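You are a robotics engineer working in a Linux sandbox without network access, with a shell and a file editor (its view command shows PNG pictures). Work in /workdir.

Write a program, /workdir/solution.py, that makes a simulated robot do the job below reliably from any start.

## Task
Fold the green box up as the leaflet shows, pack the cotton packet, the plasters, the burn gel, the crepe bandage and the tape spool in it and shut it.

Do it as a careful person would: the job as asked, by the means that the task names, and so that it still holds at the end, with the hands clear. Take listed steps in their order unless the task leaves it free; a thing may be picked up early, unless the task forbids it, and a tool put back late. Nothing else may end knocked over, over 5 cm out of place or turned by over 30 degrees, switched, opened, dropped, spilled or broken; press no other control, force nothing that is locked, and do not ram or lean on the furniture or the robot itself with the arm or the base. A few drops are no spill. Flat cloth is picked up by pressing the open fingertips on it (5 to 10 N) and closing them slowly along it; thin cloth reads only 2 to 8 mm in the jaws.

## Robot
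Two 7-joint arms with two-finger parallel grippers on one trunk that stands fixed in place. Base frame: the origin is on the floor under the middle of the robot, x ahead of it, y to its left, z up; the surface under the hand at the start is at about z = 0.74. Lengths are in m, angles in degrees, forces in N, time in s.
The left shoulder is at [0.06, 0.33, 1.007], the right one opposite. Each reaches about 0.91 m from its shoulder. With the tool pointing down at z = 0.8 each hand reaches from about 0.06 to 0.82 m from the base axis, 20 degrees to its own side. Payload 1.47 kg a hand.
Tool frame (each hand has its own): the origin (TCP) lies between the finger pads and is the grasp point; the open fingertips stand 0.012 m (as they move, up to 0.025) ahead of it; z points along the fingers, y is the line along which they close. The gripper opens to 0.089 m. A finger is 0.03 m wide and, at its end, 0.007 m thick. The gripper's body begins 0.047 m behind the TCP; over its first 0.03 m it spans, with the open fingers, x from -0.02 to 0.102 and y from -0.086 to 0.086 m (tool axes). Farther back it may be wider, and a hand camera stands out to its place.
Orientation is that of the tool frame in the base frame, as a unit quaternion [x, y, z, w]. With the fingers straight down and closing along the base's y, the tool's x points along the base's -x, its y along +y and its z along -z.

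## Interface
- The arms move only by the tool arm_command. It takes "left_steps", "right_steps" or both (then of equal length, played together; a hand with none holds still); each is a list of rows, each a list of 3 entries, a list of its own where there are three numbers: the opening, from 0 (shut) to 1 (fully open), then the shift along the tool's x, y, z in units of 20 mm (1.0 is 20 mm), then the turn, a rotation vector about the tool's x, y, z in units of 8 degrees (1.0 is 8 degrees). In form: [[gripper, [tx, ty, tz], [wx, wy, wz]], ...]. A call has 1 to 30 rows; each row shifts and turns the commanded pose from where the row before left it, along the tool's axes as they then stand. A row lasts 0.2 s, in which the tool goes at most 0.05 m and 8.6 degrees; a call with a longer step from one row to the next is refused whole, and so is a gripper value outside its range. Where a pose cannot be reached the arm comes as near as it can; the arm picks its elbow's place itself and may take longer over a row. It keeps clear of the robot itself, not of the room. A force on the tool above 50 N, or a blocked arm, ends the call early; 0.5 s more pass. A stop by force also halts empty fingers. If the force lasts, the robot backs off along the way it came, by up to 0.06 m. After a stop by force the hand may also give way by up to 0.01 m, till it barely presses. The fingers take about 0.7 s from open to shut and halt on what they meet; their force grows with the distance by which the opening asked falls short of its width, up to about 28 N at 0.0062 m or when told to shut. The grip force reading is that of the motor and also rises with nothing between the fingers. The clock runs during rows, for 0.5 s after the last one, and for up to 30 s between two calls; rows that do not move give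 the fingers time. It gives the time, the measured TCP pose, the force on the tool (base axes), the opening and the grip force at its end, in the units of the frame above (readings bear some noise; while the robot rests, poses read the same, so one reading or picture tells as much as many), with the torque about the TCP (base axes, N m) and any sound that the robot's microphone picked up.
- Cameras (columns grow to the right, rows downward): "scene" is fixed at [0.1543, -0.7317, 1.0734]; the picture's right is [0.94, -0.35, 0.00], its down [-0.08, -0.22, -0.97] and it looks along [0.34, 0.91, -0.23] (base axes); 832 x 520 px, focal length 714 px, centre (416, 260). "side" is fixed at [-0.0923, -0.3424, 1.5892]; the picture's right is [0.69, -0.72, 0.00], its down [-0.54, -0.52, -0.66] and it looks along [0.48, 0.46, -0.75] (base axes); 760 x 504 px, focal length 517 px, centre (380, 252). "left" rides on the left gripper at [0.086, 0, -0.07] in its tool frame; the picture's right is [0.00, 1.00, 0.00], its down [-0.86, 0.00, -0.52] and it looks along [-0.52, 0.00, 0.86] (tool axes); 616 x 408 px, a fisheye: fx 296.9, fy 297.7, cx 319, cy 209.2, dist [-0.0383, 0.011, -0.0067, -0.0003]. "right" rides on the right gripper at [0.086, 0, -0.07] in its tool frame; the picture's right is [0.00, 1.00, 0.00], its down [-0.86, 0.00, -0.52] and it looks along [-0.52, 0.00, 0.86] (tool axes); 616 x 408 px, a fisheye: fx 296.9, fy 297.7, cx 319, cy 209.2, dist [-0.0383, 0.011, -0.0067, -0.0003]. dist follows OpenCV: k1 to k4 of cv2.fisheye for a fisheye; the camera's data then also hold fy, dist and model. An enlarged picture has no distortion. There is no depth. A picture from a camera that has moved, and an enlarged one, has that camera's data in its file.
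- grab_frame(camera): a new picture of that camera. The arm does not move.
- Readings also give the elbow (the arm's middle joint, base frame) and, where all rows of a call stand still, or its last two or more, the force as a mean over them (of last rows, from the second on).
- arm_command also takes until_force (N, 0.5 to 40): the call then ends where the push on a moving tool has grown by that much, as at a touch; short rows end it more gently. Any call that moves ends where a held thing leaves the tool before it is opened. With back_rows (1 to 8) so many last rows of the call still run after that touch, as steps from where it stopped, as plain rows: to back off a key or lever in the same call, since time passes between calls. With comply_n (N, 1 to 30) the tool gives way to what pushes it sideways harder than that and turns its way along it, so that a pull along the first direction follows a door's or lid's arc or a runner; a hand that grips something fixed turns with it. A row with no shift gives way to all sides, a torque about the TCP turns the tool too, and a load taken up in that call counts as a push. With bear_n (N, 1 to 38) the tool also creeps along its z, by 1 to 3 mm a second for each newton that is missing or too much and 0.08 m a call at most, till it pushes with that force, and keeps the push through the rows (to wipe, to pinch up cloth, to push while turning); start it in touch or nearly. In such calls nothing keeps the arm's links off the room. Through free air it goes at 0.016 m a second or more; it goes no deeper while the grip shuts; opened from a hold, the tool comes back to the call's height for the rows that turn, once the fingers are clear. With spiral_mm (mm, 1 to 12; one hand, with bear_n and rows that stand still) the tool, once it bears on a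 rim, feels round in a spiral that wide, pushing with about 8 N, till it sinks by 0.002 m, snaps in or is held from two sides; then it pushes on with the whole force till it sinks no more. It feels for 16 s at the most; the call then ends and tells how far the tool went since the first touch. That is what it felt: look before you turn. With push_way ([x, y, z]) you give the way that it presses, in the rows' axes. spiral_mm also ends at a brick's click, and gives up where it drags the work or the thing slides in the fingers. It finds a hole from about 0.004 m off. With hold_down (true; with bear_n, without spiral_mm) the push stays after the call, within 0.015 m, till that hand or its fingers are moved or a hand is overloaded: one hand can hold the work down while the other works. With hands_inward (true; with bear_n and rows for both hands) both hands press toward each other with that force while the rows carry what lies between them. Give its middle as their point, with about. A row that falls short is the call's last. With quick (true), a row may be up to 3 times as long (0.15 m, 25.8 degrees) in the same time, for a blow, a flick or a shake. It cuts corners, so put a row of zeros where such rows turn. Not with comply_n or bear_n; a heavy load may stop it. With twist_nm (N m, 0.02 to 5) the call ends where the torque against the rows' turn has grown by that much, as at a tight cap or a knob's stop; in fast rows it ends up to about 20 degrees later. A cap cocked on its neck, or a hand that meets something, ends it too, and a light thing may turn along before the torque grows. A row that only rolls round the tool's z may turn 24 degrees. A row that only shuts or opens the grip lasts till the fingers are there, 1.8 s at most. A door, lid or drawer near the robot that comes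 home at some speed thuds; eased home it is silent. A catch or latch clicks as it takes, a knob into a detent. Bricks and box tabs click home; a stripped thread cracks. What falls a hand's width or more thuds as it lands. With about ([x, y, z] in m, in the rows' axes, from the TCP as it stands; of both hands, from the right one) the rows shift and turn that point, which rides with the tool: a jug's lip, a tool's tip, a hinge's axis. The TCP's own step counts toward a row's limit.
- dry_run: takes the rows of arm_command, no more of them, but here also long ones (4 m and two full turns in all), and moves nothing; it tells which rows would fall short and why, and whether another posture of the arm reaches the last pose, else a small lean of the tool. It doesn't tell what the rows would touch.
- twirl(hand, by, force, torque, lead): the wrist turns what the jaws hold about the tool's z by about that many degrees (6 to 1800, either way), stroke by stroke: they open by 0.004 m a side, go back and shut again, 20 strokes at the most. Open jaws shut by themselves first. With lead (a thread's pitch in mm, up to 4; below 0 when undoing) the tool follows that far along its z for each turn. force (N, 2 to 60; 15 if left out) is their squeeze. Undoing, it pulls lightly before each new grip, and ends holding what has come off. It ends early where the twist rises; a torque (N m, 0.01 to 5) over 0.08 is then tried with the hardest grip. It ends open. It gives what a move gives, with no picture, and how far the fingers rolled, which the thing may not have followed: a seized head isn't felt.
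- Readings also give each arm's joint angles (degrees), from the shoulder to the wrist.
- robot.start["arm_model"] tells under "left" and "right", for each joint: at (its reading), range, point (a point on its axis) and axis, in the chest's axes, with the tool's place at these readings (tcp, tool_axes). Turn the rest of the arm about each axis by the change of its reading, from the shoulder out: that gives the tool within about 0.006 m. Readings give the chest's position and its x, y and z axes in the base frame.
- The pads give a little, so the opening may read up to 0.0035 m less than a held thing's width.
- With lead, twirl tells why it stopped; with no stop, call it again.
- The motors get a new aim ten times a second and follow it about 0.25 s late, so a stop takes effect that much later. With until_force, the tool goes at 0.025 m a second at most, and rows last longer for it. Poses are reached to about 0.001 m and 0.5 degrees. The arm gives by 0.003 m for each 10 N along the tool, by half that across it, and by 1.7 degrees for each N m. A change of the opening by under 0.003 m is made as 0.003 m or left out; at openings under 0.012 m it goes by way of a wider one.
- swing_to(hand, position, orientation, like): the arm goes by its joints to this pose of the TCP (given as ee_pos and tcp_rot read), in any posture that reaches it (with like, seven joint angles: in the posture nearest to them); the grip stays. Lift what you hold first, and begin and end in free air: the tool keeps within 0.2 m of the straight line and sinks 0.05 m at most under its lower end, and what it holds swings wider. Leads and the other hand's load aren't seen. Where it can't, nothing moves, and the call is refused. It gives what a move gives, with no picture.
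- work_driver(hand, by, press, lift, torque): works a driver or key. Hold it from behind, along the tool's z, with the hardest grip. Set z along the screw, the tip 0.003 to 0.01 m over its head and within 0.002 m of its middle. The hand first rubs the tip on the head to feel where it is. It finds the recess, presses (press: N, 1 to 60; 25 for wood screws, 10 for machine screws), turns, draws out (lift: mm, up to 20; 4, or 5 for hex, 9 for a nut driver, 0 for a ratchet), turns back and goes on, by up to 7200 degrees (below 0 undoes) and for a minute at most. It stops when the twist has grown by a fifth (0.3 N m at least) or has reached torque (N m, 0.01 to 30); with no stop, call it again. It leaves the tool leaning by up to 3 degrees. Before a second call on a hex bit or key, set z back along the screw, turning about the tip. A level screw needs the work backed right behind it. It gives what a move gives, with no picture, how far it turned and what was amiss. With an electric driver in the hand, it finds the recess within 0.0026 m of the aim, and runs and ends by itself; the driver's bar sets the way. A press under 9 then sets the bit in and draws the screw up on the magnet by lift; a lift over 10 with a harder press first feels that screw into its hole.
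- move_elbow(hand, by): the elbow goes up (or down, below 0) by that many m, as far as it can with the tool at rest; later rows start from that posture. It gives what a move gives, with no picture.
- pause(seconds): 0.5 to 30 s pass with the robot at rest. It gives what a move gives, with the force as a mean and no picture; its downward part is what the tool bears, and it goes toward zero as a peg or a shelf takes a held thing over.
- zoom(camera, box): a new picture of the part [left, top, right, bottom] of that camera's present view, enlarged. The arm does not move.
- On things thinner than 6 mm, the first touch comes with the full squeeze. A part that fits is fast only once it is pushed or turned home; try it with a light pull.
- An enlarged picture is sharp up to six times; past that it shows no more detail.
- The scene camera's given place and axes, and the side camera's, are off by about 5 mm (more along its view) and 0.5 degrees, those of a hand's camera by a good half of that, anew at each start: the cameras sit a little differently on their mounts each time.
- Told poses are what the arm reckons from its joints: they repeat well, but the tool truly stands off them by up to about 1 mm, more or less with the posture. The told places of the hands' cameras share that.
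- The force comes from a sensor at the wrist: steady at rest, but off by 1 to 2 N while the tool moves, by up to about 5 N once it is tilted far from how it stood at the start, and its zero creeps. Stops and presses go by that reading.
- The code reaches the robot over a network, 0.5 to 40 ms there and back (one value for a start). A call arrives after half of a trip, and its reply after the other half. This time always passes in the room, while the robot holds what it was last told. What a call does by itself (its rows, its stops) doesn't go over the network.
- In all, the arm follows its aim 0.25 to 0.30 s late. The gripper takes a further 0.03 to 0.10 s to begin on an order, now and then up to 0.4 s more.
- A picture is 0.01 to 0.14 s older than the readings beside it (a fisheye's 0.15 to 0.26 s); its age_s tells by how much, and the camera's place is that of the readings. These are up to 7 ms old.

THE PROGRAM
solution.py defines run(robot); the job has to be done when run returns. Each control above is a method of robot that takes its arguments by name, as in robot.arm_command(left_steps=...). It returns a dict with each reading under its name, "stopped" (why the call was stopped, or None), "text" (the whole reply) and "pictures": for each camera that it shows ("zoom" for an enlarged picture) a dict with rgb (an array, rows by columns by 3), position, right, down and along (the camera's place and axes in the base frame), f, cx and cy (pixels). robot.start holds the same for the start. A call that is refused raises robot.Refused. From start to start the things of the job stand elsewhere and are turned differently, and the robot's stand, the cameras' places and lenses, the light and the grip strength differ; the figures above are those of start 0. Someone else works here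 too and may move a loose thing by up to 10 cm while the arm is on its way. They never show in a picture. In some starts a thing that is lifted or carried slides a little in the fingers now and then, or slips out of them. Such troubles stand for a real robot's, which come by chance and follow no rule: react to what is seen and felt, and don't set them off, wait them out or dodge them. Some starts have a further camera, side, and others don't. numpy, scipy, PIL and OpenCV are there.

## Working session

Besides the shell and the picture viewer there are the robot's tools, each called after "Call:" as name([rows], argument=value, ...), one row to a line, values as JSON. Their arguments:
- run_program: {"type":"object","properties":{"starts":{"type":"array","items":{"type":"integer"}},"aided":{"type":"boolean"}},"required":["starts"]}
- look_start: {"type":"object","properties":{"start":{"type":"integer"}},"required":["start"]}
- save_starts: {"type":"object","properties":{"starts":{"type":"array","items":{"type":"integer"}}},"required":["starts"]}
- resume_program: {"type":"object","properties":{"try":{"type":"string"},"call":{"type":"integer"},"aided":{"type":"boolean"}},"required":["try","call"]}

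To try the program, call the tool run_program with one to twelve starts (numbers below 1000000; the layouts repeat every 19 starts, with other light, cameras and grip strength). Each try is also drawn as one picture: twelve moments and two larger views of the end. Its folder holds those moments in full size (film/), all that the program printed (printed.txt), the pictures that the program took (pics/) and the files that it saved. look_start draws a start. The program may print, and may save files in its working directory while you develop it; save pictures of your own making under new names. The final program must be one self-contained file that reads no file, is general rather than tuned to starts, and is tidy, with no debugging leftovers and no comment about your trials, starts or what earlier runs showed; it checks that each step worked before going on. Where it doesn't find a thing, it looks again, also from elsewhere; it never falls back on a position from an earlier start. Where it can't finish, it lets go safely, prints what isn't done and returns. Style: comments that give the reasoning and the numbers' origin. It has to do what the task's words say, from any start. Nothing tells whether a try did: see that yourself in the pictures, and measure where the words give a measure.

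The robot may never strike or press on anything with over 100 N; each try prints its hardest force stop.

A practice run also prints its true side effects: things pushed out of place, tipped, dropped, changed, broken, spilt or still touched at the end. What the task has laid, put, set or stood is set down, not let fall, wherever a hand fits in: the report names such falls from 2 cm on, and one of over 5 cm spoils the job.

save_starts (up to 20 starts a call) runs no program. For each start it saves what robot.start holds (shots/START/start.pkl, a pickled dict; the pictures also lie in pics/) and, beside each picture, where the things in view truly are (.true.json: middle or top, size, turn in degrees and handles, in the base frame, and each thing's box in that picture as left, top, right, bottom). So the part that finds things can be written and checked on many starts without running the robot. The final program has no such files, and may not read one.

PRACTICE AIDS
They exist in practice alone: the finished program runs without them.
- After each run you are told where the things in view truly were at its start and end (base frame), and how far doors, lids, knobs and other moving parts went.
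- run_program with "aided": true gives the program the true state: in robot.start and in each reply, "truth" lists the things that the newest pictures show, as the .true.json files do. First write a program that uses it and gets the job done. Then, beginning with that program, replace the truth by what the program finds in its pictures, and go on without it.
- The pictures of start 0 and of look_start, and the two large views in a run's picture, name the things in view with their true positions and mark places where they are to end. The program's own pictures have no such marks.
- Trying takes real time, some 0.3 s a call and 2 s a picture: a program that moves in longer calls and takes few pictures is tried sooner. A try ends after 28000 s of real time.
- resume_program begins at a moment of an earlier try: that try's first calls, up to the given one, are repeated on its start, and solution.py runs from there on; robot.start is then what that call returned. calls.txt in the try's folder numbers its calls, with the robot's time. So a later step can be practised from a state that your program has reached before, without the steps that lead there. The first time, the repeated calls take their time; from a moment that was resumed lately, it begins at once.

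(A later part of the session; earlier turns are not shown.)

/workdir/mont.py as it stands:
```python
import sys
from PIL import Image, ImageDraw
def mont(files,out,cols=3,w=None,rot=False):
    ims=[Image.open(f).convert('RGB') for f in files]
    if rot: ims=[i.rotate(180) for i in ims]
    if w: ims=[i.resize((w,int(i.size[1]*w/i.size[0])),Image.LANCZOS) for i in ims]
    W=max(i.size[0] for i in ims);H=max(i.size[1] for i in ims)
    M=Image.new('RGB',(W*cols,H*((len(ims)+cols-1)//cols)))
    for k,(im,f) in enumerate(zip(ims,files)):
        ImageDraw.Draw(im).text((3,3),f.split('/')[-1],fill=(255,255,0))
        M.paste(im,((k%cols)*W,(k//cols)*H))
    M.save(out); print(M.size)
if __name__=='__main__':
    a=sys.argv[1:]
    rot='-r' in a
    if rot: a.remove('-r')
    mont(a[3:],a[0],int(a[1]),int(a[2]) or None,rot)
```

```bash
cd /workdir; cat src/p7_pack.py; cat b.py
```

```text
# ---------------------------------------------------------------------------------------------------------------
# Packing and shutting

FOUND, LIKELY = 0.55, 0.4  # a good in plain view scores 0.65 or more; other things seldom reach 0.4
HOVER = 100.0  # the tips' height for a close look and for empty ways
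GRIP_DEPTH = 12.0  # how far the tips reach down a good's flanks: deeper, the knuckles would meet the walls


def lid_point(slope, distance, above=CARD / 2):
    """(u, z) of a point of the lid, that far from its crease, when the lid points at slope (180 is shut).

    Pushed from behind, lid and back wall rise nearly as one till the wall stands.
    """
    wall = min(slope, np.interp(slope, [41, 105], [41, 90]))
    return np.array([HALF_DEPTH, CARD / 2]) + WALL * heading(wall) + distance * heading(slope) + above * heading(slope - 90)


class Packer(Folder):
    def __init__(self, robot):
        super().__init__(robot)
        self.grey = None  # the table's colour in the right camera; too little of the table shows in its close views
        self.attempts = dict.fromkeys(GOODS, 0)

    def look_down(self, x, y, z, yaw, short=0):
        """The right camera's view of a place, from that high and that far short of it. The box has a quarter less light."""
        if self.aim(LEFT)[1] < 220:
            self.travel({LEFT: pose(0, 240, 170, OUTWARD, opening=OPEN)})
        table = self.state["table"]
        self.arms.travel({RIGHT: np.array([x - short, y, table + z, yaw, 0, 0, 20 if short else OPEN])}, table + HOVER)
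        self.arms.pause(0.5)
        self.arms.settle([RIGHT])
        if self.grey is None:
            self.grey = self.arms.view(RIGHT).grey
        return self.arms.view(RIGHT, self.grey * (0.75 if self.floor_at(x, y) == CARD else 1))

    def look_into_box(self):
        view = self.look_down(self.state["x"], self.state["y"], 130, self.state["yaw"] - AHEAD)
        self.look()
        return view

    def box_place(self, x, y, turn=0):
        return self.to_box(np.array([x, y, 0, turn, 0, 0, 0]))[[0, 1, 3]]

    def floor_at(self, x, y):
        return CARD if (np.abs(self.box_place(x, y)[:2]) < (HALF_DEPTH, HALF_WIDTH)).all() else BOARD

    def search_good(self, good):
        """Look for a good over the table, in the box and from further places, and take a close look at what seems to be it.

        Returns that close view, the good's place and turn, and the good as it lies.
        """
        self.arms.travel({RIGHT: np.array([450, -110, TABLE + 200, -AHEAD, 0, 0, OPEN])}, TABLE + HOVER)
        self.arms.swing(RIGHT, self.arms.aim[RIGHT])  # the elbow wanders outward with each good
        for lookout in ((450, -110, 200, -180), None, (420, -120, 200, -90), (360, 20, 220, -180), (420, -260, 220, -180)):
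            view = self.look_down(*lookout) if lookout else self.look_into_box()
            score, x, y, *_ = find_good(view, self.state, good.ways_to_lie(), BOARD if lookout else CARD,
                                        self.arms.aim[RIGHT][:2], 260 if lookout else 110)
            log("  search", int(100 * score), np.array([x, y]))
            for _ in range(3):
                if score < LIKELY:
                    break
                seen = x, y
                view = self.look_down(x, y, HOVER, -AHEAD, 55)  # the camera is nearly over it then, and the hand's shadow off it
                score, x, y, turn, guise = find_good(view, self.state, good.ways_to_lie(), self.floor_at(x, y), seen, 130)
                log("  hover", int(100 * score), np.array([x, y, turn]), guise[1:3], guise.band)
                if score > FOUND and np.hypot(x - seen[0], y - seen[1]) < 20:
                    return view, x, y, turn, guise
        raise Mishap("it is nowhere to be seen")

    def touch_top(self, name):
        """Find a good and feel for its top, since it may lie on anything. Returns it as it lies, and the hand's pose there."""
        def on_middle(z):
            u, v, yaw = self.box_place(x, y, turn)
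            yaw = (yaw + 285) % 180 - 285  # of the two yaws that fit, the one that keeps the camera away from the lid
            if good.is_round():  # any yaw fits, so later attempts try others
                yaw = (good.slot[2] if self.floor_at(x, y) == CARD else -90) - 45 * (self.attempts[name] // 3)
            return pose(u, v, z, yaw, opening=max(good.width - 24, 0))

        view, x, y, turn, good = self.search_good(GOODS[name])
        self.move(RIGHT, [on_middle(HOVER), on_middle(WALL + 15)], speed=120)
        if self.move(RIGHT, on_middle(14), speed=10, until_force=2):  # between the board's height and the lowest good's
            raise Mishap("it is no longer where it was")

        # With the top's height known, the picture tells better where it lies and which way up.
        top = self.here(RIGHT)[2]
        _, x, y, turn, good = max(find_good(view, self.state, [guise], top - guise.height, (x, y), 20)
                                  for guise in GOODS[name].ways_to_lie())
        log("  top", top - good.height, np.array([x, y]), good[1:3])
        return good, on_middle(top)

    def poise(self, top):
        """Rise to 10 mm over a good's top and take up that pose there, leaving the jaws time to follow."""
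        above = shifted(top, z=10)
        self.move(RIGHT, [shifted(self.aim(RIGHT), z=above[2] - self.aim(RIGHT)[2]), above, above, above], speed=60)

    def blocked_side(self):
        """Which finger (1 or -1 along the closing line) has come down on something, by the torque of pressing on it."""
        light = self.arms.torque(RIGHT)
        self.move(RIGHT, shifted(self.here(RIGHT), z=-2))
        return np.sign((light - self.arms.torque(RIGHT)) @ tool_axes(*self.arms.aim[RIGHT][3:6])[:, 0])

    def draw_aside(self, top, side):
        """Draw a good by its top along the closing line. That makes room beside it, or topples it if it stands on edge."""
        self.poise(top)
        self.move(RIGHT, [shifted(top, z=-2), shifted(top, *28 * side * tool_axes(top[3])[:2, 1], -2)], speed=20)
        self.let_go(RIGHT)

    def pick(self, name):
        """Take a good across its width. Returns it as it lay, and the pose in which it was taken."""
        good, top = self.touch_top(name)
        inside = (np.abs(top[:2]) < (HALF_DEPTH, HALF_WIDTH)).all()
        if good.height > 1.5 * good.width:
            self.draw_aside(top, np.sign(tool_axes(top[3])[:2, 1] @ top[:2]) * (-1 if inside else 1))  # away from the wall
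            raise Mishap("it stood on edge")
        wide = shifted(top, opening=good.width + (9 if inside else 15))  # the box is cramped
        self.poise(wide)
        self.move(RIGHT, shifted(wide, z=-GRIP_DEPTH), speed=12, until_force=3)
        if self.here(RIGHT)[2] > top[2] - GRIP_DEPTH / 2:
            self.draw_aside(top, -self.blocked_side())
            raise Mishap("the fingers found no room beside it")
        for opening in good.width + np.arange(6, -13, -3):  # by feel, in the jaws' smallest steps: the goods crush easily
            self.move(RIGHT, shifted(self.aim(RIGHT), opening=opening))
            if self.arms.reading["right_grasp_force"] > 2.5:  # empty jaws at rest read under 1 N
                self.loaded = True
                return good, self.aim(RIGHT)
        raise Mishap("the jaws closed on nothing")

    def carry(self, way, speed=150, **options):
        if not self.move(RIGHT, way, speed=speed, carrying=True, **options) and LOST_LOAD in self.arms.reading["stopped"]:
            self.loaded = False
            raise Mishap("it slipped out of the fingers")

    def is_held(self, good):
        """Whether the good's top shows between the pads, where the hand's shadow takes nearly half of the light."""
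        x, y, z = self.arms.aim[RIGHT][:3]
        foot = z - self.state["table"] + GRIP_DEPTH - good.height
        score, *place = find_good(self.arms.view(RIGHT, 0.55 * self.grey), self.state, [good], foot, (x, y), 16)
        log("  held", int(100 * score), np.array(place[:2]) - (x, y))
        return score > 0.3

    def lower(self, z):
        """Lower the hand till it or its load touches, as it should with the tips at z. Returns how much too early it did."""
        near, beyond = (shifted(self.aim(RIGHT), z=z + above - self.aim(RIGHT)[2]) for above in (8, -4))
        self.carry([near, *blend(near, beyond, 6)], speed=25, until_force=3)
        return self.here(RIGHT)[2] - z

    def release(self):
        self.loaded = False
        self.move(RIGHT, shifted(self.aim(RIGHT), opening=self.aim(RIGHT)[6] + 8))  # there is room for no more
        self.move(RIGHT, shifted(self.aim(RIGHT), z=HOVER - self.aim(RIGHT)[2]), speed=100)

    def withdraw(self):
        with suppress(Mishap):
            if self.loaded:
                self.lower(4)
                self.release()
        self.loaded = False
        super().withdraw()

    def stowed(self):
        """name: (u, v) of the goods that lie in the box where they leave room for the lid's flap and wings."""
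        view, places = self.look_into_box(), {}
        for name in GOODS:
            score, *place, good = find_good(view, self.state, GOODS[name].ways_to_lie(), CARD, (self.state["x"], self.state["y"]), 80)
            u, v, turn = self.box_place(*place)
            half_u, half_v = np.abs(about_z(0 if good.is_round() else turn)[:2, :2]) @ (good.length / 2, good.width / 2)
            if score > .42: log("  stowed?", name, int(100 * score), np.array([u - good.slot[0], v - good.slot[1], turn]))
            if score > FOUND and u - half_u > -64 and u + half_u < 75 and abs(v) + half_v < 88:
                places[name] = np.array([u, v])
        return places

    def is_packed(self, name):
        """Whether a good lies near its place. Each further attempt is a risk, so it eases what counts as near."""
        off = np.abs(self.stowed().get(name, np.inf) - np.array(GOODS[name].slot[:2]))
        return (off < 8 * self.attempts[name]).all()

    def pack(self, name):
        """Carry a good just over the others to the box, lift it over the wall abreast of its place and set it down."""
        def holding(u, v, foot, yaw=GOODS[name].slot[2]):
            return pose(u, v, foot + good.height - GRIP_DEPTH, yaw, opening=taken[6])

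        if self.attempts[name] > 3 and self.is_packed(name):  # it has slipped into the box, and gives the fingers no room
            return True
        self.attempts[name] += 1
        good, taken = self.pick(name)
        low, high, beside = 45, WALL + CARD + 12, -HALF_WIDTH - good.width / 2 - 30
        outside = taken[1] < beside - 20
        self.carry(holding(*taken[:2], low if outside else high, taken[3]))
        if outside:
            self.carry(holding(good.slot[0], beside - 20, low))
        self.look()
        if self.is_held(good):
            if outside:
                self.carry(holding(good.slot[0], beside, high))
            for dodge in ((0, 0), (-6, 0), (6, 0), (0, -6), (0, 6)):  # it may have slid in the jaws, or a neighbour lie askew
                self.carry([holding(*self.aim(RIGHT)[:2], high), holding(*np.add(good.slot[:2], dodge), high)])
                if self.lower(holding(0, 0, CARD)[2]) < GRIP_DEPTH:  # sagging in the jaws explains no more than that
                    self.release()
                    return self.is_packed(name)
        self.carry([holding(*self.aim(RIGHT)[:2], high), holding(*taken[:2], high, taken[3])])
        raise Mishap("it is not held well enough to go into its place")

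    def make_room(self):
        """Open the jaws between the cotton and the plasters, so that they leave room for the gel and two fingers."""
        between = pose(-22, -6, HOVER, -AHEAD)
        self.look_into_box()
        self.move(RIGHT, between)
        if self.lower(12) > 0:
            raise Mishap("the lane is blocked")
        self.move(RIGHT, [shifted(self.aim(RIGHT), opening=opening) for opening in (12, 22, 30, 36, 41, 41, 25)])
        self.move(RIGHT, shifted(between, opening=25), speed=100)
        return len(self.stowed()) >= 2

    def tidy(self):
        """Setting one good down may have pushed another: put right what is out of place."""
        strays = sorted(GOODS.keys() - self.stowed().keys())
        if strays:
            self.pack(strays[0])
        return not strays

    def shut(self):
        """Swing the lid over, pinch its flap inward till it clears the inner wall, and press the lid down."""
        def on_lid(slope, lean, opening, inset, back=0):
            if slope - lean < 90:  # the lid still overhangs, so its far crease bears on the pad
                u, z = lid_point(slope, LID)
                return pose(u + back, 5, z + 1, 270, (-lean, 0), opening, (0, opening / 2, -inset))
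            u, z = lid_point(slope, LID - inset)
            return far_pad(u + back, z + 1, lean, opening, v=5)

        def swinging(slope, back=0):
            return on_lid(slope, np.interp(slope, [60, 110], [-25, -6]), np.interp(slope, [45, 70], [55, 80]), 26, back)

        def on_flap(slope, flap):
            return lid_point(slope, LID, 0) + 29 * heading(slope + flap) + CARD / 2 * heading(slope + flap - 90)

        def pinching(slope, tip):
            """The far fingertip on the lid, 40 mm from the flap's crease, and the near one at tip."""
            across = lid_point(slope, LID - 40) - tip
            return on_lid(slope, np.degrees(np.arctan2(across[1], across[0])), np.linalg.norm(across), 40, 5)

        corner = pose(-84, -82, WALL + CARD, -AHEAD, (-12, -42))  # on the front wall's end, clear of lid and left hand
        start = self.state["back wall"] + self.state["lid"]
        crease = (HALF_DEPTH, CARD / 2) + WALL * heading(self.state["back wall"]) + LID * heading(start)
        behind = far_pad(crease[0] + 20, crease[1] - 15, -10, 75, v=5)
        self.approach({LEFT: shifted(behind, z=75), RIGHT: shifted(corner, z=24)})
        self.hold(RIGHT, corner, 26)

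        self.expect({"back wall": 50, "lid": 45, "flap": 60}, 6)  # where the lid springs back to if the flap does not hold
        du, dz = crease - lid_point(start, LID, 0)  # a lid that has sprung back starts off the arc
        self.move(LEFT, [behind, *(shifted(swinging(slope), u=du * share, z=dz * share)
                                   for slope, share in np.linspace((start, 1), (150, 0), 15))], speed=80)
        # The flap's edge passes behind the wall from 99 degrees on; the pinch loses about 7 degrees by slip.
        tuck = [on_lid(150, -8, 80, 40, 5), *(pinching(slope, on_flap(slope, flap)) for slope, flap in
                                              ((150, 50), (150, 75), (150, 92), (150, 109), (158, 109), (165, 109)))]
        self.move(LEFT, tuck, speed=30, turn=20)
        if self.force(LEFT)[2] < 5:  # 1 N if the flap hangs free, 9 N if it has come down on the wall
            # The near finger leaves the flap just over the wall's top, while the far one takes the lid on down.
            self.move(LEFT, [*(pinching(slope, (u, WALL + 8)) for slope, u in ((166.5, -64), (168, -69), (170, -78), (172, -91))),
                             *(on_lid(slope, 0, 80, 40, -3) for slope in (176, 179))], speed=40, turn=25)
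            self.move(LEFT, shifted(self.aim(LEFT), z=max(WALL + CARD - self.here(LEFT)[2], -5)))  # flush with the walls
            self.arms.pause(5)
            self.let_go(LEFT)
        else:
            self.move(LEFT, tuck[::-1], speed=60)
        self.move(LEFT, [swinging(slope, 10) for slope in range(155, 69, -17)], speed=120)  # so a lid that follows is led back
        self.let_go(RIGHT)
        self.travel({hand: watching(hand) for hand in HANDS})
        self.look([{"back wall": 88, "lid": lid, "flap": 88} for lid in (92, 86, 80)]
                  + [{"back wall": wall, "lid": lid, "flap": 60} for wall in (30, 40, 50) for lid in range(0, 61, 6)])
        return self.state["back wall"] + self.state["lid"] > 177

    def plan(self):
        packing = [(f"packing the {name}", self.pack, name) for name in GOODS]
        return [*super().plan(), *packing[:2], ("making room for the burn gel", self.make_room), *packing[2:],
                ("checking the packed goods", self.tidy), ("shutting the lid", self.shut)]


def run(robot):
    packer = Packer(robot)
    plan = packer.plan()
    try:
        packer.find_blank()
        while plan:
            packer.insist(*plan[0])
            del plan[0]
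        print("The box is folded, packed and shut.")
    except (GiveUp, Mishap, robot.Refused) as reason:
        print(f"Stopped: {reason}. Not done: {'; '.join(step[0] for step in plan)}.")
        packer.withdraw()


"""b.py [run step] [NAME=value ...]: build solution.py with the harness; 'b.py final' builds it without"""
import sys,glob,py_compile
s=''.join(open(f).read() for f in sorted(glob.glob('/workdir/src/p*.py')))
a=[x for x in sys.argv[1:] if '=' not in x]
if a!=['final']:
    s+=open('/workdir/dev/harness.py').read()
    if a:
        d=sorted(glob.glob(f'/workdir/runs/{a[0]}*'))[0]
        r=[x for x in map(eval,open(d+'/steps.txt')) if x['k']==int(a[1])][0]
        s+=f'RESUME={r!r}\n'; print(d,r['what'],'call',r['n'])
    for x in sys.argv[1:]:
        if '=' in x: s+=(open(x[5:]).read() if x.startswith('file=') else x)+'\n'
open('/workdir/solution.py','w').write(s); py_compile.compile('/workdir/solution.py',doraise=True)
```

```bash
cd /workdir; cat src/p3_goods.py; cat x/drop.py; cat dl.sh; wc -l src/*
```

```text
# ---------------------------------------------------------------------------------------------------------------
# Seeing the goods: the pattern of each one's top is matched in a picture laid out on the plane of that top.

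BOARD = 9.0  # the thickness of the board that the goods lie on; each pick checks it by touch

# Colours as (hue, its tolerance, least and most saturation, least brightness against the table's).
BLUE, ORANGE, RED = (223, 25, 0.25, 1, 0.85), (14, 10, 0.43, 1, 0.85), (353, 11, 0.4, 1, 0.72)
TAN, WHITE = (34, 28, 0.1, 0.26, 0.25), (0, 360, -1, 0.22, 1.15)


class Good(NamedTuple):
    length: float
    width: float
    height: float
    colour: tuple
    band: float  # the share of the top's width that has this colour, along one edge or round the rim
    level: float  # the height at which its outline shows: less than its own if its flanks look like its top
    slot: tuple  # where it is set down in the box: u, v and the hand's yaw
    tumbled: tuple = ()  # (width, height) upside down or on a side, as it may lie after a fall

    def is_round(self):
        return self.length == self.width

    def ways_to_lie(self):
        """The good upright, and tumbled, when it shows little but its colour."""
        return [self, *(self._replace(width=width, height=height, level=self.level * height / self.height, band=1.0)
                        for width, height in self.tumbled)]


# The long goods lie side by side in front, 7 mm clear of the inner wall for the lid's flap, the round ones behind.
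# A finger takes up 17 mm, so pads keep 21 mm off the side walls, and behind they turn away from the gel's end.
GOODS = {
    "cotton packet": Good(77, 51, 24, BLUE, 0.35, 20, (-21, 46, -180), ((51, 24), (24, 51))),
    "plasters": Good(70, 42, 20, ORANGE, 0.35, 20, (-24, -51, -180), ((42, 20), (20, 42))),
    "burn gel": Good(94, 28, 22, RED, 0.35, 22, (-11, -6, -170), ((28, 22), (22, 28))),
    "crepe bandage": Good(42, 42, 25, TAN, 1.0, 21, (46, 49, 12), ((25, 42),)),
    "tape spool": Good(48, 48, 18, BLUE, 0.48, 18, (43, -49, -20)),
}


def likeness(hsv, colour):
    """From 0 to 1, how well each pixel has this colour."""
    hue, tolerance, pale, full, dim = colour
    off = np.abs((hsv[..., 0] - hue + 180) % 360 - 180)
    margins = ((tolerance - off) / 6, (hsv[..., 1] - pale) / 0.06, (full - hsv[..., 1]) / 0.06, (hsv[..., 2] - dim) / 0.25)
    return np.clip(np.array(margins) + 0.5, 0, 1).prod(0).astype(np.float32)


def patterns(good, turn, cell):
    """(colour, weights) pairs that reward the colour where the top has it and fine it in a 5 mm seam around."""
    span = np.arange(-(good.length // cell * 0.6 // 1) - 4, good.length // cell * 0.6 // 1 + 5) * cell
    along, across, _ = (table_grid(span, span, 0) @ about_z(turn)).transpose(2, 0, 1)
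    if good.is_round():
        outside = np.hypot(along, across) - good.width / 2
        parts = [(good.colour, (outside < 0) & (outside >= -good.band * good.width / 2))]
    else:
        outside = np.maximum(np.abs(along) - good.length / 2, np.abs(across) - good.width / 2)
        band = (outside < 0) & (across < (good.band - 0.5) * good.width)
        parts = [(good.colour, band), (WHITE, (outside < 0) & ~band)][:2 if good.band < 1 else 1]
    seams = [(outside < 5) & ~region for _, region in parts]
    return [(colour, np.float32(region / region.sum() - 0.7 * seam / seam.sum())) for (colour, region), seam in zip(parts, seams)]


def match_good(view, state, good, floor, centre, reach, cell, turns):
    """The best (score, x, y, turn) for a good that stands at height floor within reach of centre."""
    count = int(reach / cell) + len(patterns(good, 0, cell)[0][1]) // 2
    span = np.arange(-count, count + 1) * cell
    pixels = view.project(table_grid(centre[0] + span, centre[1] + span, state["table"] + floor + good.level), state)
    hsv = cv2.cvtColor(sample(view.rgb, pixels), cv2.COLOR_RGB2HSV)
    maps = {colour: likeness(hsv, colour) for colour in (good.colour, WHITE)}
    turns = turns[:1] if good.is_round() else turns
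    parts = np.array([[cv2.matchTemplate(maps[colour], weights, cv2.TM_CCORR) for colour, weights in patterns(good, turn, cell)]
                      for turn in turns])
    scores = np.maximum(parts, 0).prod(1) ** (1 / parts.shape[1])  # a geometric mean, so one colour alone is no match
    # The peak can be flat-topped, so take the middle of its top.
    best = np.array(np.unravel_index(scores.argmax(), scores.shape))
    top = np.argwhere(scores > scores.max() - 0.02)
    turn, row, column = top[(np.abs(top - best) <= (3, 6, 6)).all(1)].mean(0)
    return (scores.max(), centre[0] + (column - int(reach / cell)) * cell, centre[1] + (row - int(reach / cell)) * cell,
            np.interp(turn, range(len(turns)), turns))


def find_good(view, state, guises, floor, centre, reach):
    """The best (score, x, y, turn, guise): for each guise a coarse match over all turns, then a fine one round it."""
    results = []
    for good in guises:
        _, x, y, turn = match_good(view, state, good, floor, centre, reach, 2.0, np.arange(-180, 180, 8.0))
        results.append((*match_good(view, state, good, floor, (x, y), 8, 0.8, turn + np.arange(-10, 11, 2.0)), good))
    return max(results)


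# DROPS: name -> list of (where, du, dv); where: 'box' or another good's name. One entry is used up per attempt.
_held=Packer.is_held
def held(s,good):
    ok=_held(s,good); name=[n for n,g in GOODS.items() if g.slot==good.slot][0]
    if ok and DROPS.get(name):
        w,du,dv=DROPS[name].pop(0); T=s.arms.robot.T
        p=np.array([du,dv])+(s.box_place(*np.array(T[w]['centre'][:2])*1000)[:2] if w!='box' else 0)
        foot=67 if p[1]>-150 else 45; a=s.aim(RIGHT); z=foot+good.height-GRIP_DEPTH
        s.carry([np.r_[a[:2],max(z,a[2]),a[3:]],np.r_[p,z,a[3:]]])
        s.move(RIGHT,[shifted(s.aim(RIGHT),opening=a[6]+16)]*3); s.loaded=False
        s.arms.pause(1); s.arms.view(RIGHT,s.grey); s.snap('drop',('side',) if 'side' in s.arms.robot.start['pictures'] or SIDECAM else ('scene',),170); t=T[name]
        log('  DROP',name,w,p,'->',s.box_place(*np.array(t['centre'][:2])*1000)[:2],'z',t['centre'][2]*1000-740,'tilt',t.get('tilt'),'yaw',t.get('yaw'),'age',s.arms.robot.n-s.arms.robot.seen[name])
        raise Mishap('test drop')
    return ok
Packer.is_held=held; SIDECAM=True
#!/bin/bash
d=$(ls -d /workdir/runs/${1}* | tail -1); echo $d; grep -v -E "stowed\?|  look" $d/log.txt | cut -c1-130 | sed 's/>> Trouble with packing the [a-z ]*:/>>/' | awk '/^  (search|hover|top|held|torque)/{printf "%s", $0; p=1; next} {if(p)print ""; p=0; print}'; grep -E "stowed" $d/log.txt | tail -5; python3 /workdir/mont.py /tmp/a.png 3 480 $d/s*.jpg
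  177 src/p1_geometry.py
  188 src/p2_vision.py
   91 src/p3_goods.py
  138 src/p4_arms.py
  170 src/p5_work.py
  356 src/p6_fold.py
  291 src/p7_pack.py
 1411 total
```

```bash
cd /workdir; cat src/p4_arms.py src/p5_work.py; cat dev/harness.py
```

```text
# ---------------------------------------------------------------------------------------------------------------
# Moving the arms

ROW_TIME, ROWS_PER_CALL = 0.2, 30
LOST_LOAD, TOUCH = "left the tool", "as was asked"  # how the robot words these two reasons for a stop


def blend(start, end, count):
    """count poses that lead evenly from start (left out) to end."""
    return list(np.linspace(start, end, count + 1)[1:])


class Arms:
    """Turns ways, given as lists of absolute hand poses, into the robot's relative rows."""

    def __init__(self, robot):
        self.robot, self.reading = robot, robot.start
        self.aim = {hand: np.array([0, 0, 0, 0, 0, 0, min(self.width(hand), OPEN)]) for hand in HANDS}
        self.zero = {hand: np.zeros(3) for hand in HANDS}
        self.settle(HANDS)

    def width(self, hand):
        return self.reading[f"{SIDE[hand]}_grip_width"] * 1000

    def force(self, hand):
        return np.array(self.reading[f"{SIDE[hand]}_force"]) - self.zero[hand]

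    def torque(self, hand):
        return np.array(self.reading[f"{SIDE[hand]}_wrist_torque"])

    def measured(self, hand):
        """The hand's pose by its readings, with the opening as asked and the yaw counted on from the aim's."""
        axes, aim = Rotation.from_quat(self.reading[f"{SIDE[hand]}_tcp_rot"]).as_matrix(), self.aim[hand]
        hinge = np.cross([0, 0, -1], axes[:, 2])
        tilt = hinge / (np.linalg.norm(hinge) + 1e-12) * np.degrees(np.arctan2(np.linalg.norm(hinge), -axes[2, 2]))
        closing = rotation(-tilt) @ axes[:, 1]
        yaw = aim[3] + (np.degrees(np.arctan2(-closing[0], closing[1])) - aim[3] + 180) % 360 - 180
        tips = np.array(self.reading[f"{SIDE[hand]}_ee_pos"]) * 1000 + axes[:, 2] * tip_lead(aim[6])
        return np.array([*tips, yaw, *tilt[:2], aim[6]])

    def settle(self, hands):
        """For hands at rest in free air: drop what error the relative rows have gathered, and zero the force."""
        for hand in hands:
            self.aim[hand] = self.measured(hand)
            self.zero[hand] += self.force(hand)

    def pause(self, seconds):
        self.reading = self.robot.pause(seconds=seconds)

    def view(self, hand, grey=None):
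        picture = self.robot.grab_frame(camera=SIDE[hand])["pictures"][SIDE[hand]]
        return View(hand, picture, {each: self.measured(each) for each in HANDS}, grey)

    @staticmethod
    def tcp(pose):
        axes = tool_axes(*pose[3:6])
        return pose[:3] - axes[:, 2] * tip_lead(pose[6]), axes

    def rows(self, hand, poses):
        rows, (place, axes) = [], self.tcp(self.aim[hand])
        for pose in poses:
            new_place, new_axes = self.tcp(pose)
            turn = Rotation.from_matrix(axes.T @ new_axes).as_rotvec(degrees=True)
            rows.append([float(np.clip(pose[6] / OPEN, 0, 1)), ((new_place - place) @ axes / 20).tolist(), (turn / 8).tolist()])
            place, axes = new_place, new_axes
        return rows

    def move(self, ways, speed=200, turn=40, carrying=False, **options):
        """Lead the hands along their ways in step. Returns False if a touch or a lost load ended the move."""
        ways = {hand: np.vstack([self.aim[hand], way]) for hand, way in ways.items()}
        steps = {hand: [] for hand in ways}
        for leg in range(1, max(map(len, ways.values()))):
            ends = {hand: way[np.minimum([leg - 1, leg], len(way) - 1)] for hand, way in ways.items()}
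            seconds = max(max(np.linalg.norm((b - a)[:3]) / speed, 1.05 * np.linalg.norm((b - a)[3:6]) / turn)
                          for a, b in ends.values())
            for hand, (a, b) in ends.items():
                steps[hand] += blend(a, b, int(seconds / ROW_TIME) + 1)
        while any(steps.values()):
            call = {hand: poses[:ROWS_PER_CALL] for hand, poses in steps.items()}
            idle = {hand: self.aim[hand] for hand in HANDS if hand not in call}
            self.reading = self.robot.arm_command(**{f"{SIDE[hand]}_steps": self.rows(hand, poses)
                                                     for hand, poses in call.items()}, **options)
            self.aim.update({hand: poses[-1] for hand, poses in call.items()})
            stop, done = self.reading["stopped"], ROWS_PER_CALL
            short = [key for key in self.reading if "out of reach" in key]
            if stop or short:
                self.aim = {hand: self.measured(hand) for hand in HANDS}
            if short:
                raise Mishap(f"{short[0]}: {self.reading[short[0]]}")
            if stop and LOST_LOAD in stop and not carrying:
                # Card that springs off a finger counts as a lost load. The stop also eases the other hand,
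                # so that takes up its hold again before the move goes on.
                done = int(re.search(r"row (\d+)", stop).group(1)) - 1
                if idle:
                    self.move(idle)
            elif stop and (LOST_LOAD in stop or TOUCH in stop):
                return False
            elif stop:
                raise Mishap(stop)
            steps = {hand: poses[done:] for hand, poses in steps.items()}
        return True

    def travel(self, goals, height):
        """Rise to height and go to above the goals, swerving outward as far as it takes to keep the hands apart."""
        def high(pose, hand, swerve=0):
            if hand not in goals:
                return self.aim[hand]
            return np.array([pose[0], pose[1] + swerve * (0.5 if hand == LEFT else -1), max(pose[2], height), *pose[3:]])

        def way(hand, swerve):
            start, goal = self.aim[hand], goals.get(hand)
            middle = [high(start, hand, swerve), high(goal, hand, swerve)] if swerve else []
            return [high(start, hand), *middle, high(goal, hand)]

        for swerve in range(0, 201, 40):
            left, right = ([pose for a, b in zip(poses, poses[1:]) for pose in np.linspace(a, b, 12)]
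                           for poses in (way(LEFT, swerve), way(RIGHT, swerve)))
            gaps = [hand_gap(*pair) for pair in zip(left, right)]
            if min(gaps) > min(20, gaps[0] - 2, gaps[-1] - 2):
                self.move({hand: way(hand, swerve) for hand in goals})
                return
        raise Mishap("the hands cannot pass each other")

    def swing(self, hand, pose):
        """Go to a pose with the elbow straight up and the wrist unflipped, where all joints have most room.

        If the robot finds no way there, the hand stays, and the rows that follow take it on from its present posture.
        """
        place, axes = self.tcp(pose)
        bearing = np.degrees(np.arctan2(330 - hand * place[1], place[0] - 60))  # inward, from the shoulder
        with suppress(self.robot.Refused):
            self.reading = self.robot.swing_to(
                hand=SIDE[hand], position=(place / 1000).tolist(), orientation=Rotation.from_matrix(axes).as_quat().tolist(),
                like=[float(bearing), 5, 0, 115, 0, 60, float(hand * pose[3] + bearing - 180)])
            self.aim[hand] = np.array([*pose[:6], self.aim[hand][6]])
        self.settle([hand])


# ---------------------------------------------------------------------------------------------------------------
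# Working in the box's frame

# Yaws as seen from a hand's own side; the wrists have most room between these two.
AHEAD = 180  # the camera points ahead and the jaws close along v
OUTWARD = 265  # the camera points away from the other hand and the jaws close along u


def pose(u, v, z, yaw, lean=(0, 0), opening=0.0, at=(0, 0, 0)):
    """A pose in the box frame. The hand's top leans toward (u, v) by lean; at is the tool point put there."""
    tilt = (-lean[1], lean[0])
    return np.array([*(np.array([u, v, z]) - tool_axes(yaw, *tilt) @ at), yaw, *tilt, opening])


def shifted(start, u=0.0, v=0.0, z=0.0, opening=None):
    return np.array([*(start[:3] + (u, v, z)), *start[3:6], start[6] if opening is None else opening])


def watching(hand):
    """Where an idle hand is out of the way and sees the box."""
    return pose(80, hand * 200, 170, hand * AHEAD, opening=30)


class Bench:
    """Knows where the box is and how it is folded, and moves the hands relative to it."""

    def __init__(self, robot):
        self.arms = Arms(robot)
        self.state = {"x": 400.0, "y": 0.0, "yaw": 0.0, "table": TABLE, "tipped": 0,
                      **dict.fromkeys(PANELS, 0.0), **dict.fromkeys(MOUNTS, 0.0)}
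        self.creases = {}  # name: (the angle at which a folded crease should rest, by how much it may differ)
        self.views = []
        self.place = None  # (x, y, yaw) where the box should be for the present step
        self.loaded = False  # whether the right hand carries a good

    def to_base(self, local):
        turn, origin = about_z(self.state["yaw"]), [self.state[key] for key in ("x", "y", "table")]
        return np.array([*(turn @ local[:3] + origin), local[3] + self.state["yaw"], *(turn[:2, :2] @ local[4:6]), local[6]])

    def to_box(self, base):
        turn, origin = about_z(self.state["yaw"]), [self.state[key] for key in ("x", "y", "table")]
        return np.array([*((base[:3] - origin) @ turn), base[3] - self.state["yaw"], *(base[4:6] @ turn[:2, :2]), base[6]])

    def aim(self, hand):
        return self.to_box(self.arms.aim[hand])

    def here(self, hand):
        return self.to_box(self.arms.measured(hand))

    def force(self, hand):
        return self.arms.force(hand) @ about_z(self.state["yaw"])

    def move_both(self, ways, **options):
        return self.arms.move({hand: [self.to_base(p) for p in np.atleast_2d(way)] for hand, way in ways.items()}, **options)

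    def move(self, hand, way, **options):
        return self.move_both({hand: way}, **options)

    def safe_height(self):
        """35 mm over the box's highest point, and over a standing wall in any case."""
        top = max(face[:, 2].max() for face in faces(self.state, np.zeros(3)).values()) - self.state["table"]
        return max(top, WALL + CARD) + 35

    def travel(self, goals):
        self.arms.travel({hand: self.to_base(goal) for hand, goal in goals.items()}, self.state["table"] + self.safe_height())

    def is_in_place(self, slack=1.0):
        """Whether the box is where it should be. The arms' reach leaves about 20 mm and 6 degrees of play."""
        x, y, yaw = self.place
        return np.hypot(self.state["x"] - x, self.state["y"] - y) < 20 * slack and abs(self.state["yaw"] - yaw) < 6 * slack

    def approach(self, goals, anywhere=False):
        """Go to poses next to the card, with a last look from just above them: the box may have been moved."""
        for _ in range(4):
            self.travel(goals)
            self.look()
            self.arms.settle(goals)
            if not (anywhere or self.is_in_place()):
                raise Mishap("the box has been moved")
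            if all(np.linalg.norm((self.aim(hand) - goal)[:2]) < 10 for hand, goal in goals.items()):
                self.move_both({hand: [shifted(goal, z=self.aim(hand)[2] - goal[2]), goal] for hand, goal in goals.items()}, speed=120)
                return
        raise Mishap("the box keeps moving")

    def hold(self, hand, contact, force):
        """Press on the card at contact, then shed the side load that would shift the box on letting go."""
        corner = 12 * abs(tool_axes(*contact[3:6])[2, 0])  # a leaning finger touches with its corner first
        self.move(hand, shifted(contact, z=corner - 0.3 * force), speed=40)  # the arm gives 0.3 mm/N
        for _ in range(3):
            error = self.force(hand) - (0, 0, force)
            if np.abs(error).max() < 2.5:
                break
            self.move(hand, shifted(self.aim(hand), *np.clip(0.55 * error, -6, 6)))  # arm, pads and card: 0.55 mm/N
        if self.force(hand)[2] < force / 2:
            raise Mishap(f"the {SIDE[hand]} hand has no hold on the box")

    def let_go(self, hand):
        """Unload a pressing hand slowly and where it is, so that it does not flick the card, and lift it."""
        rest = np.array([*self.here(hand)[:3], *self.aim(hand)[3:]])
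        self.move(hand, [*blend(self.aim(hand), rest, 4), *(shifted(rest, z=z) for z in (1, 3, 8, 25))])

    def expect(self, angles, spread=3.0):
        self.creases.update({name: (angle, spread) for name, angle in angles.items()})
        self.state.update(angles)

    def take_views(self):
        self.arms.pause(0.5)  # a fisheye picture is up to 0.26 s old
        self.views = [self.arms.view(hand) for hand in HANDS]

    def fit_views(self, guess, angles):
        """Fit from this guess and these rest angles; the result is kept if most of the outline agrees with it."""
        creases = {name: (angles.get(name, angle), spread) for name, (angle, spread) in self.creases.items()}
        state, agreement = fit(self.views, {**guess, **{name: angle for name, (angle, _) in creases.items()}},
                               {"x": 5, "y": 5, "yaw": 2, **{name: spread for name, (_, spread) in creases.items()}})
        if agreement > 0.7:
            self.state, self.creases = state, creases
        return agreement > 0.7

    def look(self, doubts=()):
        """Measure the box anew. The doubts are other ways in which the creases last worked on may have ended."""
        for lookout in (None, *OVERVIEWS):
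            if lookout:
                self.arms.travel({LEFT: lookout[LEFT]} if self.loaded else lookout, self.state["table"] + self.safe_height())
            self.take_views()
            for search in (False, True):
                guess = self.state
                for _ in range(2):
                    if doubts:
                        guess = search_angles(self.views, {**guess, **{name: self.state[name] for name in doubts[0]}}, doubts)
                    if search:
                        guess = search_place(self.views, guess, np.arange(-45, 46, 3.0))
                    elif doubts:
                        guess = fit(self.views, guess, {"x": 5, "y": 5, "yaw": 2}, (16, 10, 6))[0]
                if self.fit_views(guess, {name: guess[name] for doubt in doubts[:1] for name in doubt}):
                    return
        raise GiveUp("the box is not to be seen as it should be")

    def find_blank(self):
        """Find the flat blank, and use it as a gauge for how the hand cameras sit on their mounts.

        A mounting error turns with the hand and the blank does not, so views at opposite yaws tell them apart.
        """
        for hand in HANDS:
            self.arms.swing(hand, OVERVIEWS[0][hand])
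        for overview in OVERVIEWS * 2:
            self.arms.travel(overview, TABLE)
            self.take_views()
            views, free = self.views, {"x": 10, "y": 10, "yaw": 3, **MOUNTS}
            state, agreement = fit(views, search_place(views, self.state, np.arange(-180, 180, 4.0) - self.state["yaw"]), free)
            if agreement < 0.7:
                continue
            self.state = state
            for yaw, v in ((OUTWARD - 170, 30), (OUTWARD, 70)):
                self.travel({LEFT: pose(190, v, 110, yaw, opening=OPEN), RIGHT: pose(-20, -v - 30, 110, 20 - yaw, opening=OPEN)})
                self.take_views()
                views = views + self.views
            self.state, agreement = fit(views, state, free)
            if agreement > 0.85:
                return
        raise GiveUp("the flat green box was not found")


def overview(x, y_left, y_right, z, yaw):
    return {hand: np.array([x, y, TABLE + z, hand * yaw, 0, 0, OPEN]) for hand, y in ((LEFT, y_left), (RIGHT, y_right))}


# Poses in the base frame from which the two cameras cover the table within the arms' common reach.
OVERVIEWS = [overview(440, 270, -10, 220, AHEAD), overview(440, 270, 30, 190, 255), overview(380, 300, -60, 300, 130)]




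# ======================= development harness =======================
import json, time
LOG=open('log.txt','w'); MOVES=open('moves.txt','w'); STEPS=open('steps.txt','w'); LOOKS=open('looks.txt','w')
RESUME=None; STOP_AFTER=None; TRIES=None; SNAP=(); ERR=None; ERRN=999
def fmt(*a): return ' '.join(str(np.round(x,1).tolist()) if isinstance(x,(np.ndarray,float,np.floating)) else str(x) for x in a).replace(', ',',').replace('-0.0,','0,').replace('.0,',',').replace('.0]',']')
def log(*a): print(fmt(*a),file=LOG,flush=True); print(fmt(*a),file=MOVES,flush=True)
_print=print
def print(*a,**k):
    _print(*a,**k)
    if 'file' not in k: log('>>',*[str(x)[:200] for x in a])
AB=lambda n:''.join(w[0] for w in n.split()).upper() if ' ' in n else n.upper()
TN=lambda n:'green box '+n.replace('wing','lid wing').replace('flap','lid flap')
def plain(x):
    if isinstance(x,dict): return {k:plain(v) for k,v in x.items()}
    if isinstance(x,(list,tuple)): return type(x)(plain(v) for v in x)
    return x.tolist() if hasattr(x,'tolist') else x
class Spy:
    def __init__(s,r): s.r=r; s.start=r.start; s.Refused=r.Refused; s.n=0; s.T={}; s.seen={}; s.job=None; s.note(r.start); s.low={}; s.moved={}
    def note(s,r):
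        for t in r.get('truth',[]):
            o=s.T.get(t['name'])
            if o and 'centre' in t and 'centre' in o and (t['name'] in GOODS or t['name'] in ('goods board',)):
                d=np.subtract(t['centre'],o['centre'])*1000
                if np.abs(d).max()>12: _print(fmt('   moved',t['name'],d,t.get('tilt')),file=MOVES,flush=True)
            s.T[t['name']]=t; s.seen[t['name']]=s.n
    def __getattr__(s,name):
        def call(**k):
            r=getattr(s.r,name)(**k); s.n+=1; s.note(r); j=s.job
            if name in('arm_command','swing_to') and j:
                old=j.arms.reading; j.arms.reading=r; out=[]
                for h in HANDS:
                    q=np.array(r[SIDE[h]+'_joint angles']); m=np.minimum(q-[-175,-116,-175,-3,-175,-95,-175],np.array([175,118,175,181,175,178,175])-q)
                    a=j.arms.aim[h]; j.arms.aim[h]=np.r_[a[:6],k[SIDE[h]+'_steps'][-1][0]*OPEN if SIDE[h]+'_steps' in k else a[6]]
                    if SIDE[h]+'_steps' in k or k.get('hand')==SIDE[h]: out+=[SIDE[h][0].upper(),j.here(h)[:3],'F',j.force(h),f"g{j.arms.width(h):.1f}/{r[SIDE[h]+'_grasp_force']}",'J'+str(q.round().astype(int).tolist())]
                    elif np.abs(j.force(h)).max()>3: out+=['other',j.force(h),'J'+str(q.round().astype(int).tolist())]
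                    j.arms.aim[h]=a
                    if (m<[12,12,12,2,12,12,12]).any() and s.low.get(h)!=j.k: s.low[h]=j.k; log('JOINT',s.n,SIDE[h],q.round())
                j.arms.reading=old
                for n in PANELS:
                    t=s.T.get(TN(n),{}).get('now')
                    if t is not None and abs(t-s.moved.get(n,0))>2.5: out.append(f'{AB(n)}={t:.0f}'); s.moved[n]=t
                if j.k==10:
                    a,b,c=(s.T.get(TN(n),{}).get('now',0) for n in ('front wall','wall top','inner wall'))
                    if a+b+c>250: out+=['tab',WALL*heading(a)*(-1,1)+WALL_TOP*heading(a+b)*(-1,1)+INNER_WALL*heading(a+b+c)*(-1,1),np.array([a,b,c]),[s.n-s.seen[TN(n)] for n in ('front wall','wall top','inner wall')]]
                t=s.T.get('green box',{})
                if 'centre' in t:
                    b=np.r_[np.array(t['centre'])*1000-(0,0,741),t['yaw']+90]
                    if np.abs(b-s.moved.get('box',0)).max()>1.5: out+=['box',b]; s.moved['box']=b
                _print(fmt(f'#{s.n}',r['clock'],*out,(r['stopped'] or '')[11:70]),file=MOVES,flush=True)
            if r.get('heard'): log('   heard',s.n,r['heard'])
            return r
        return call
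_view=Arms.view
def view(s,hand,grey=None):
    v=_view(s,hand,grey); v.n=s.robot.n; v.poses={h:s.measured(h) for h in HANDS}; j=s.robot.job
    _print(repr(plain(dict(n=v.n,hand=hand,k=j.k,poses=v.poses,state=j.state,creases=j.creases,eye=v.eye,truth={n:{**t,'age':v.n-s.robot.seen[n]} for n,t in s.robot.T.items()}))),file=LOOKS,flush=True)
    return v
Arms.view=view
_fit=fit; AGREE=[0]
def fit(*a,**k):
    r=_fit(*a,**k); AGREE[0]=r[1]; return r
class Done(Exception): pass
class Dev(Packer):
    k=0
    def report(s,tag):
        r=s.arms.robot; T=r.T; st=s.state; out=[]; fr=panel_frames(st)
        if 'green box' in T and 'centre' in T['green box']:
            E=[fr['floor'][1]-np.array(T['green box']['centre'])*1000] if r.n-r.seen['green box']<4 else []
            for n in ('back wall','front wall','left side','right side')[:1 if st['tipped'] else 4]:
                if r.n-r.seen.get(TN(n),-9)<4 and 'pivot' in T[TN(n)]: E.append(fr[n][0][:,:2]@PANELS[n][1]+fr[n][1]-np.array(T[TN(n)]['pivot'])*1000)
            if E: out+=['err',np.r_[np.mean(E,0)[:2],st['yaw']-T['green box']['yaw']-90]]
        for n in PANELS:
            t=T.get(TN(n),{}).get('now') if r.n-r.seen.get(TN(n),-9)<4 else None
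            if abs(st[n]-s.la.get(n,0))>4 or (t is not None and abs(t-st[n])>4): out.append(f"{AB(n)}={st[n]:.0f}"+(f"({t:.0f})" if t is not None else '')); s.la[n]=st[n]
        log(' ',tag,r.n,np.array([st['x'],st['y'],st['yaw']]).round(),f'q{AGREE[0]:.2f}',*out)
    def look(s,*a,**k):
        try: super().look(*a,**k)
        finally: s.report('look')
        s.la['n']=s.la.get('n',0)+1
        if ERR is not None and s.la['n']<=ERRN:
            for key,e in zip(('x','y','yaw'),ERR): s.state[key]+=e
    def find_blank(s):
        if RESUME: return
        super().find_blank(); s.report('blank'); log('  mounts',np.array([s.state[k] for k in MOUNTS]))
    def snap(s,name,cams=('scene','side'),rad=220):
        r=s.arms.robot; ims=[]
        for c in cams:
            try: p=r.start['pictures'].get(c) or r.grab_frame(camera=c)['pictures'][c]
            except r.Refused: continue
            d=s.to_base(pose(30,0,40,0))[:3]/1000-p['position']; z=d@p['along']
            x,y=p['cx']+p['f']*(d@p['right'])/z,p['cy']+p['f']*(d@p['down'])/z; q=p['f']*rad/1000/z; H,W=p['rgb'].shape[:2]
            i=r.zoom(camera=c,box=[int(b) for b in (max(x-q,0),max(y-q*.7,0),min(x+q,W),min(y+q*.7,H))])['pictures']['zoom']['rgb']
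            ims.append(cv2.resize(i,(int(i.shape[1]*400/i.shape[0]),400),interpolation=cv2.INTER_AREA))
        cv2.imwrite(f's{r.n:03d}_{name}.jpg',((np.hstack(ims)[...,::-1]/255.)**0.65*255).astype(np.uint8))
    def insist(s,what,step,*a,**k):
        s.k+=1
        if RESUME and s.k<RESUME['k']: return
        if STOP_AFTER and s.k>STOP_AFTER: raise Done
        extra={n:v for n,v in vars(s).items() if n not in('arms','views','la','k','grey')}
        _print(repr(plain(dict(k=s.k,what=what,n=s.arms.robot.n,aim=s.arms.aim,zero=s.arms.zero,extra=extra))),file=STEPS,flush=True)
        log(s.k,what,'#%d'%s.arms.robot.n,'t%.0f'%s.arms.reading['clock'])
        if TRIES: k['tries']=TRIES
        try: super().insist(what,step,*a,**k)
        except GiveUp: s.snap('fail'); raise
        if s.k in SNAP: s.snap(str(s.k))
_run=run; _Packer=Packer
def run(robot):
    global Packer
    spy=Spy(robot)
    def make(r):
        j=Dev(r); j.la={}; spy.job=j
        if RESUME:
            vars(j).update(RESUME['extra']); spy.n=RESUME['n']
            j.arms.aim={h:np.array(v) for h,v in RESUME['aim'].items()}; j.arms.zero={h:np.array(v) for h,v in RESUME['zero'].items()}
        return j
    Packer=make; t0=time.time()
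    try: _run(spy)
    except Done: pass
    log('end',spy.n,'real %.0f'%(time.time()-t0))
```

```bash
cd /workdir; python3 b.py 093_start17 19 STOP_AFTER=25 "SNAP=(25,)" file=x/drop.py "DROPS={'cotton packet':[('box',-21,-86)],'crepe bandage':[('box',42,-2)],'tape spool':[('box',43,-125)]}"
```

```text
/workdir/runs/093_start17 packing the cotton packet call 353
```

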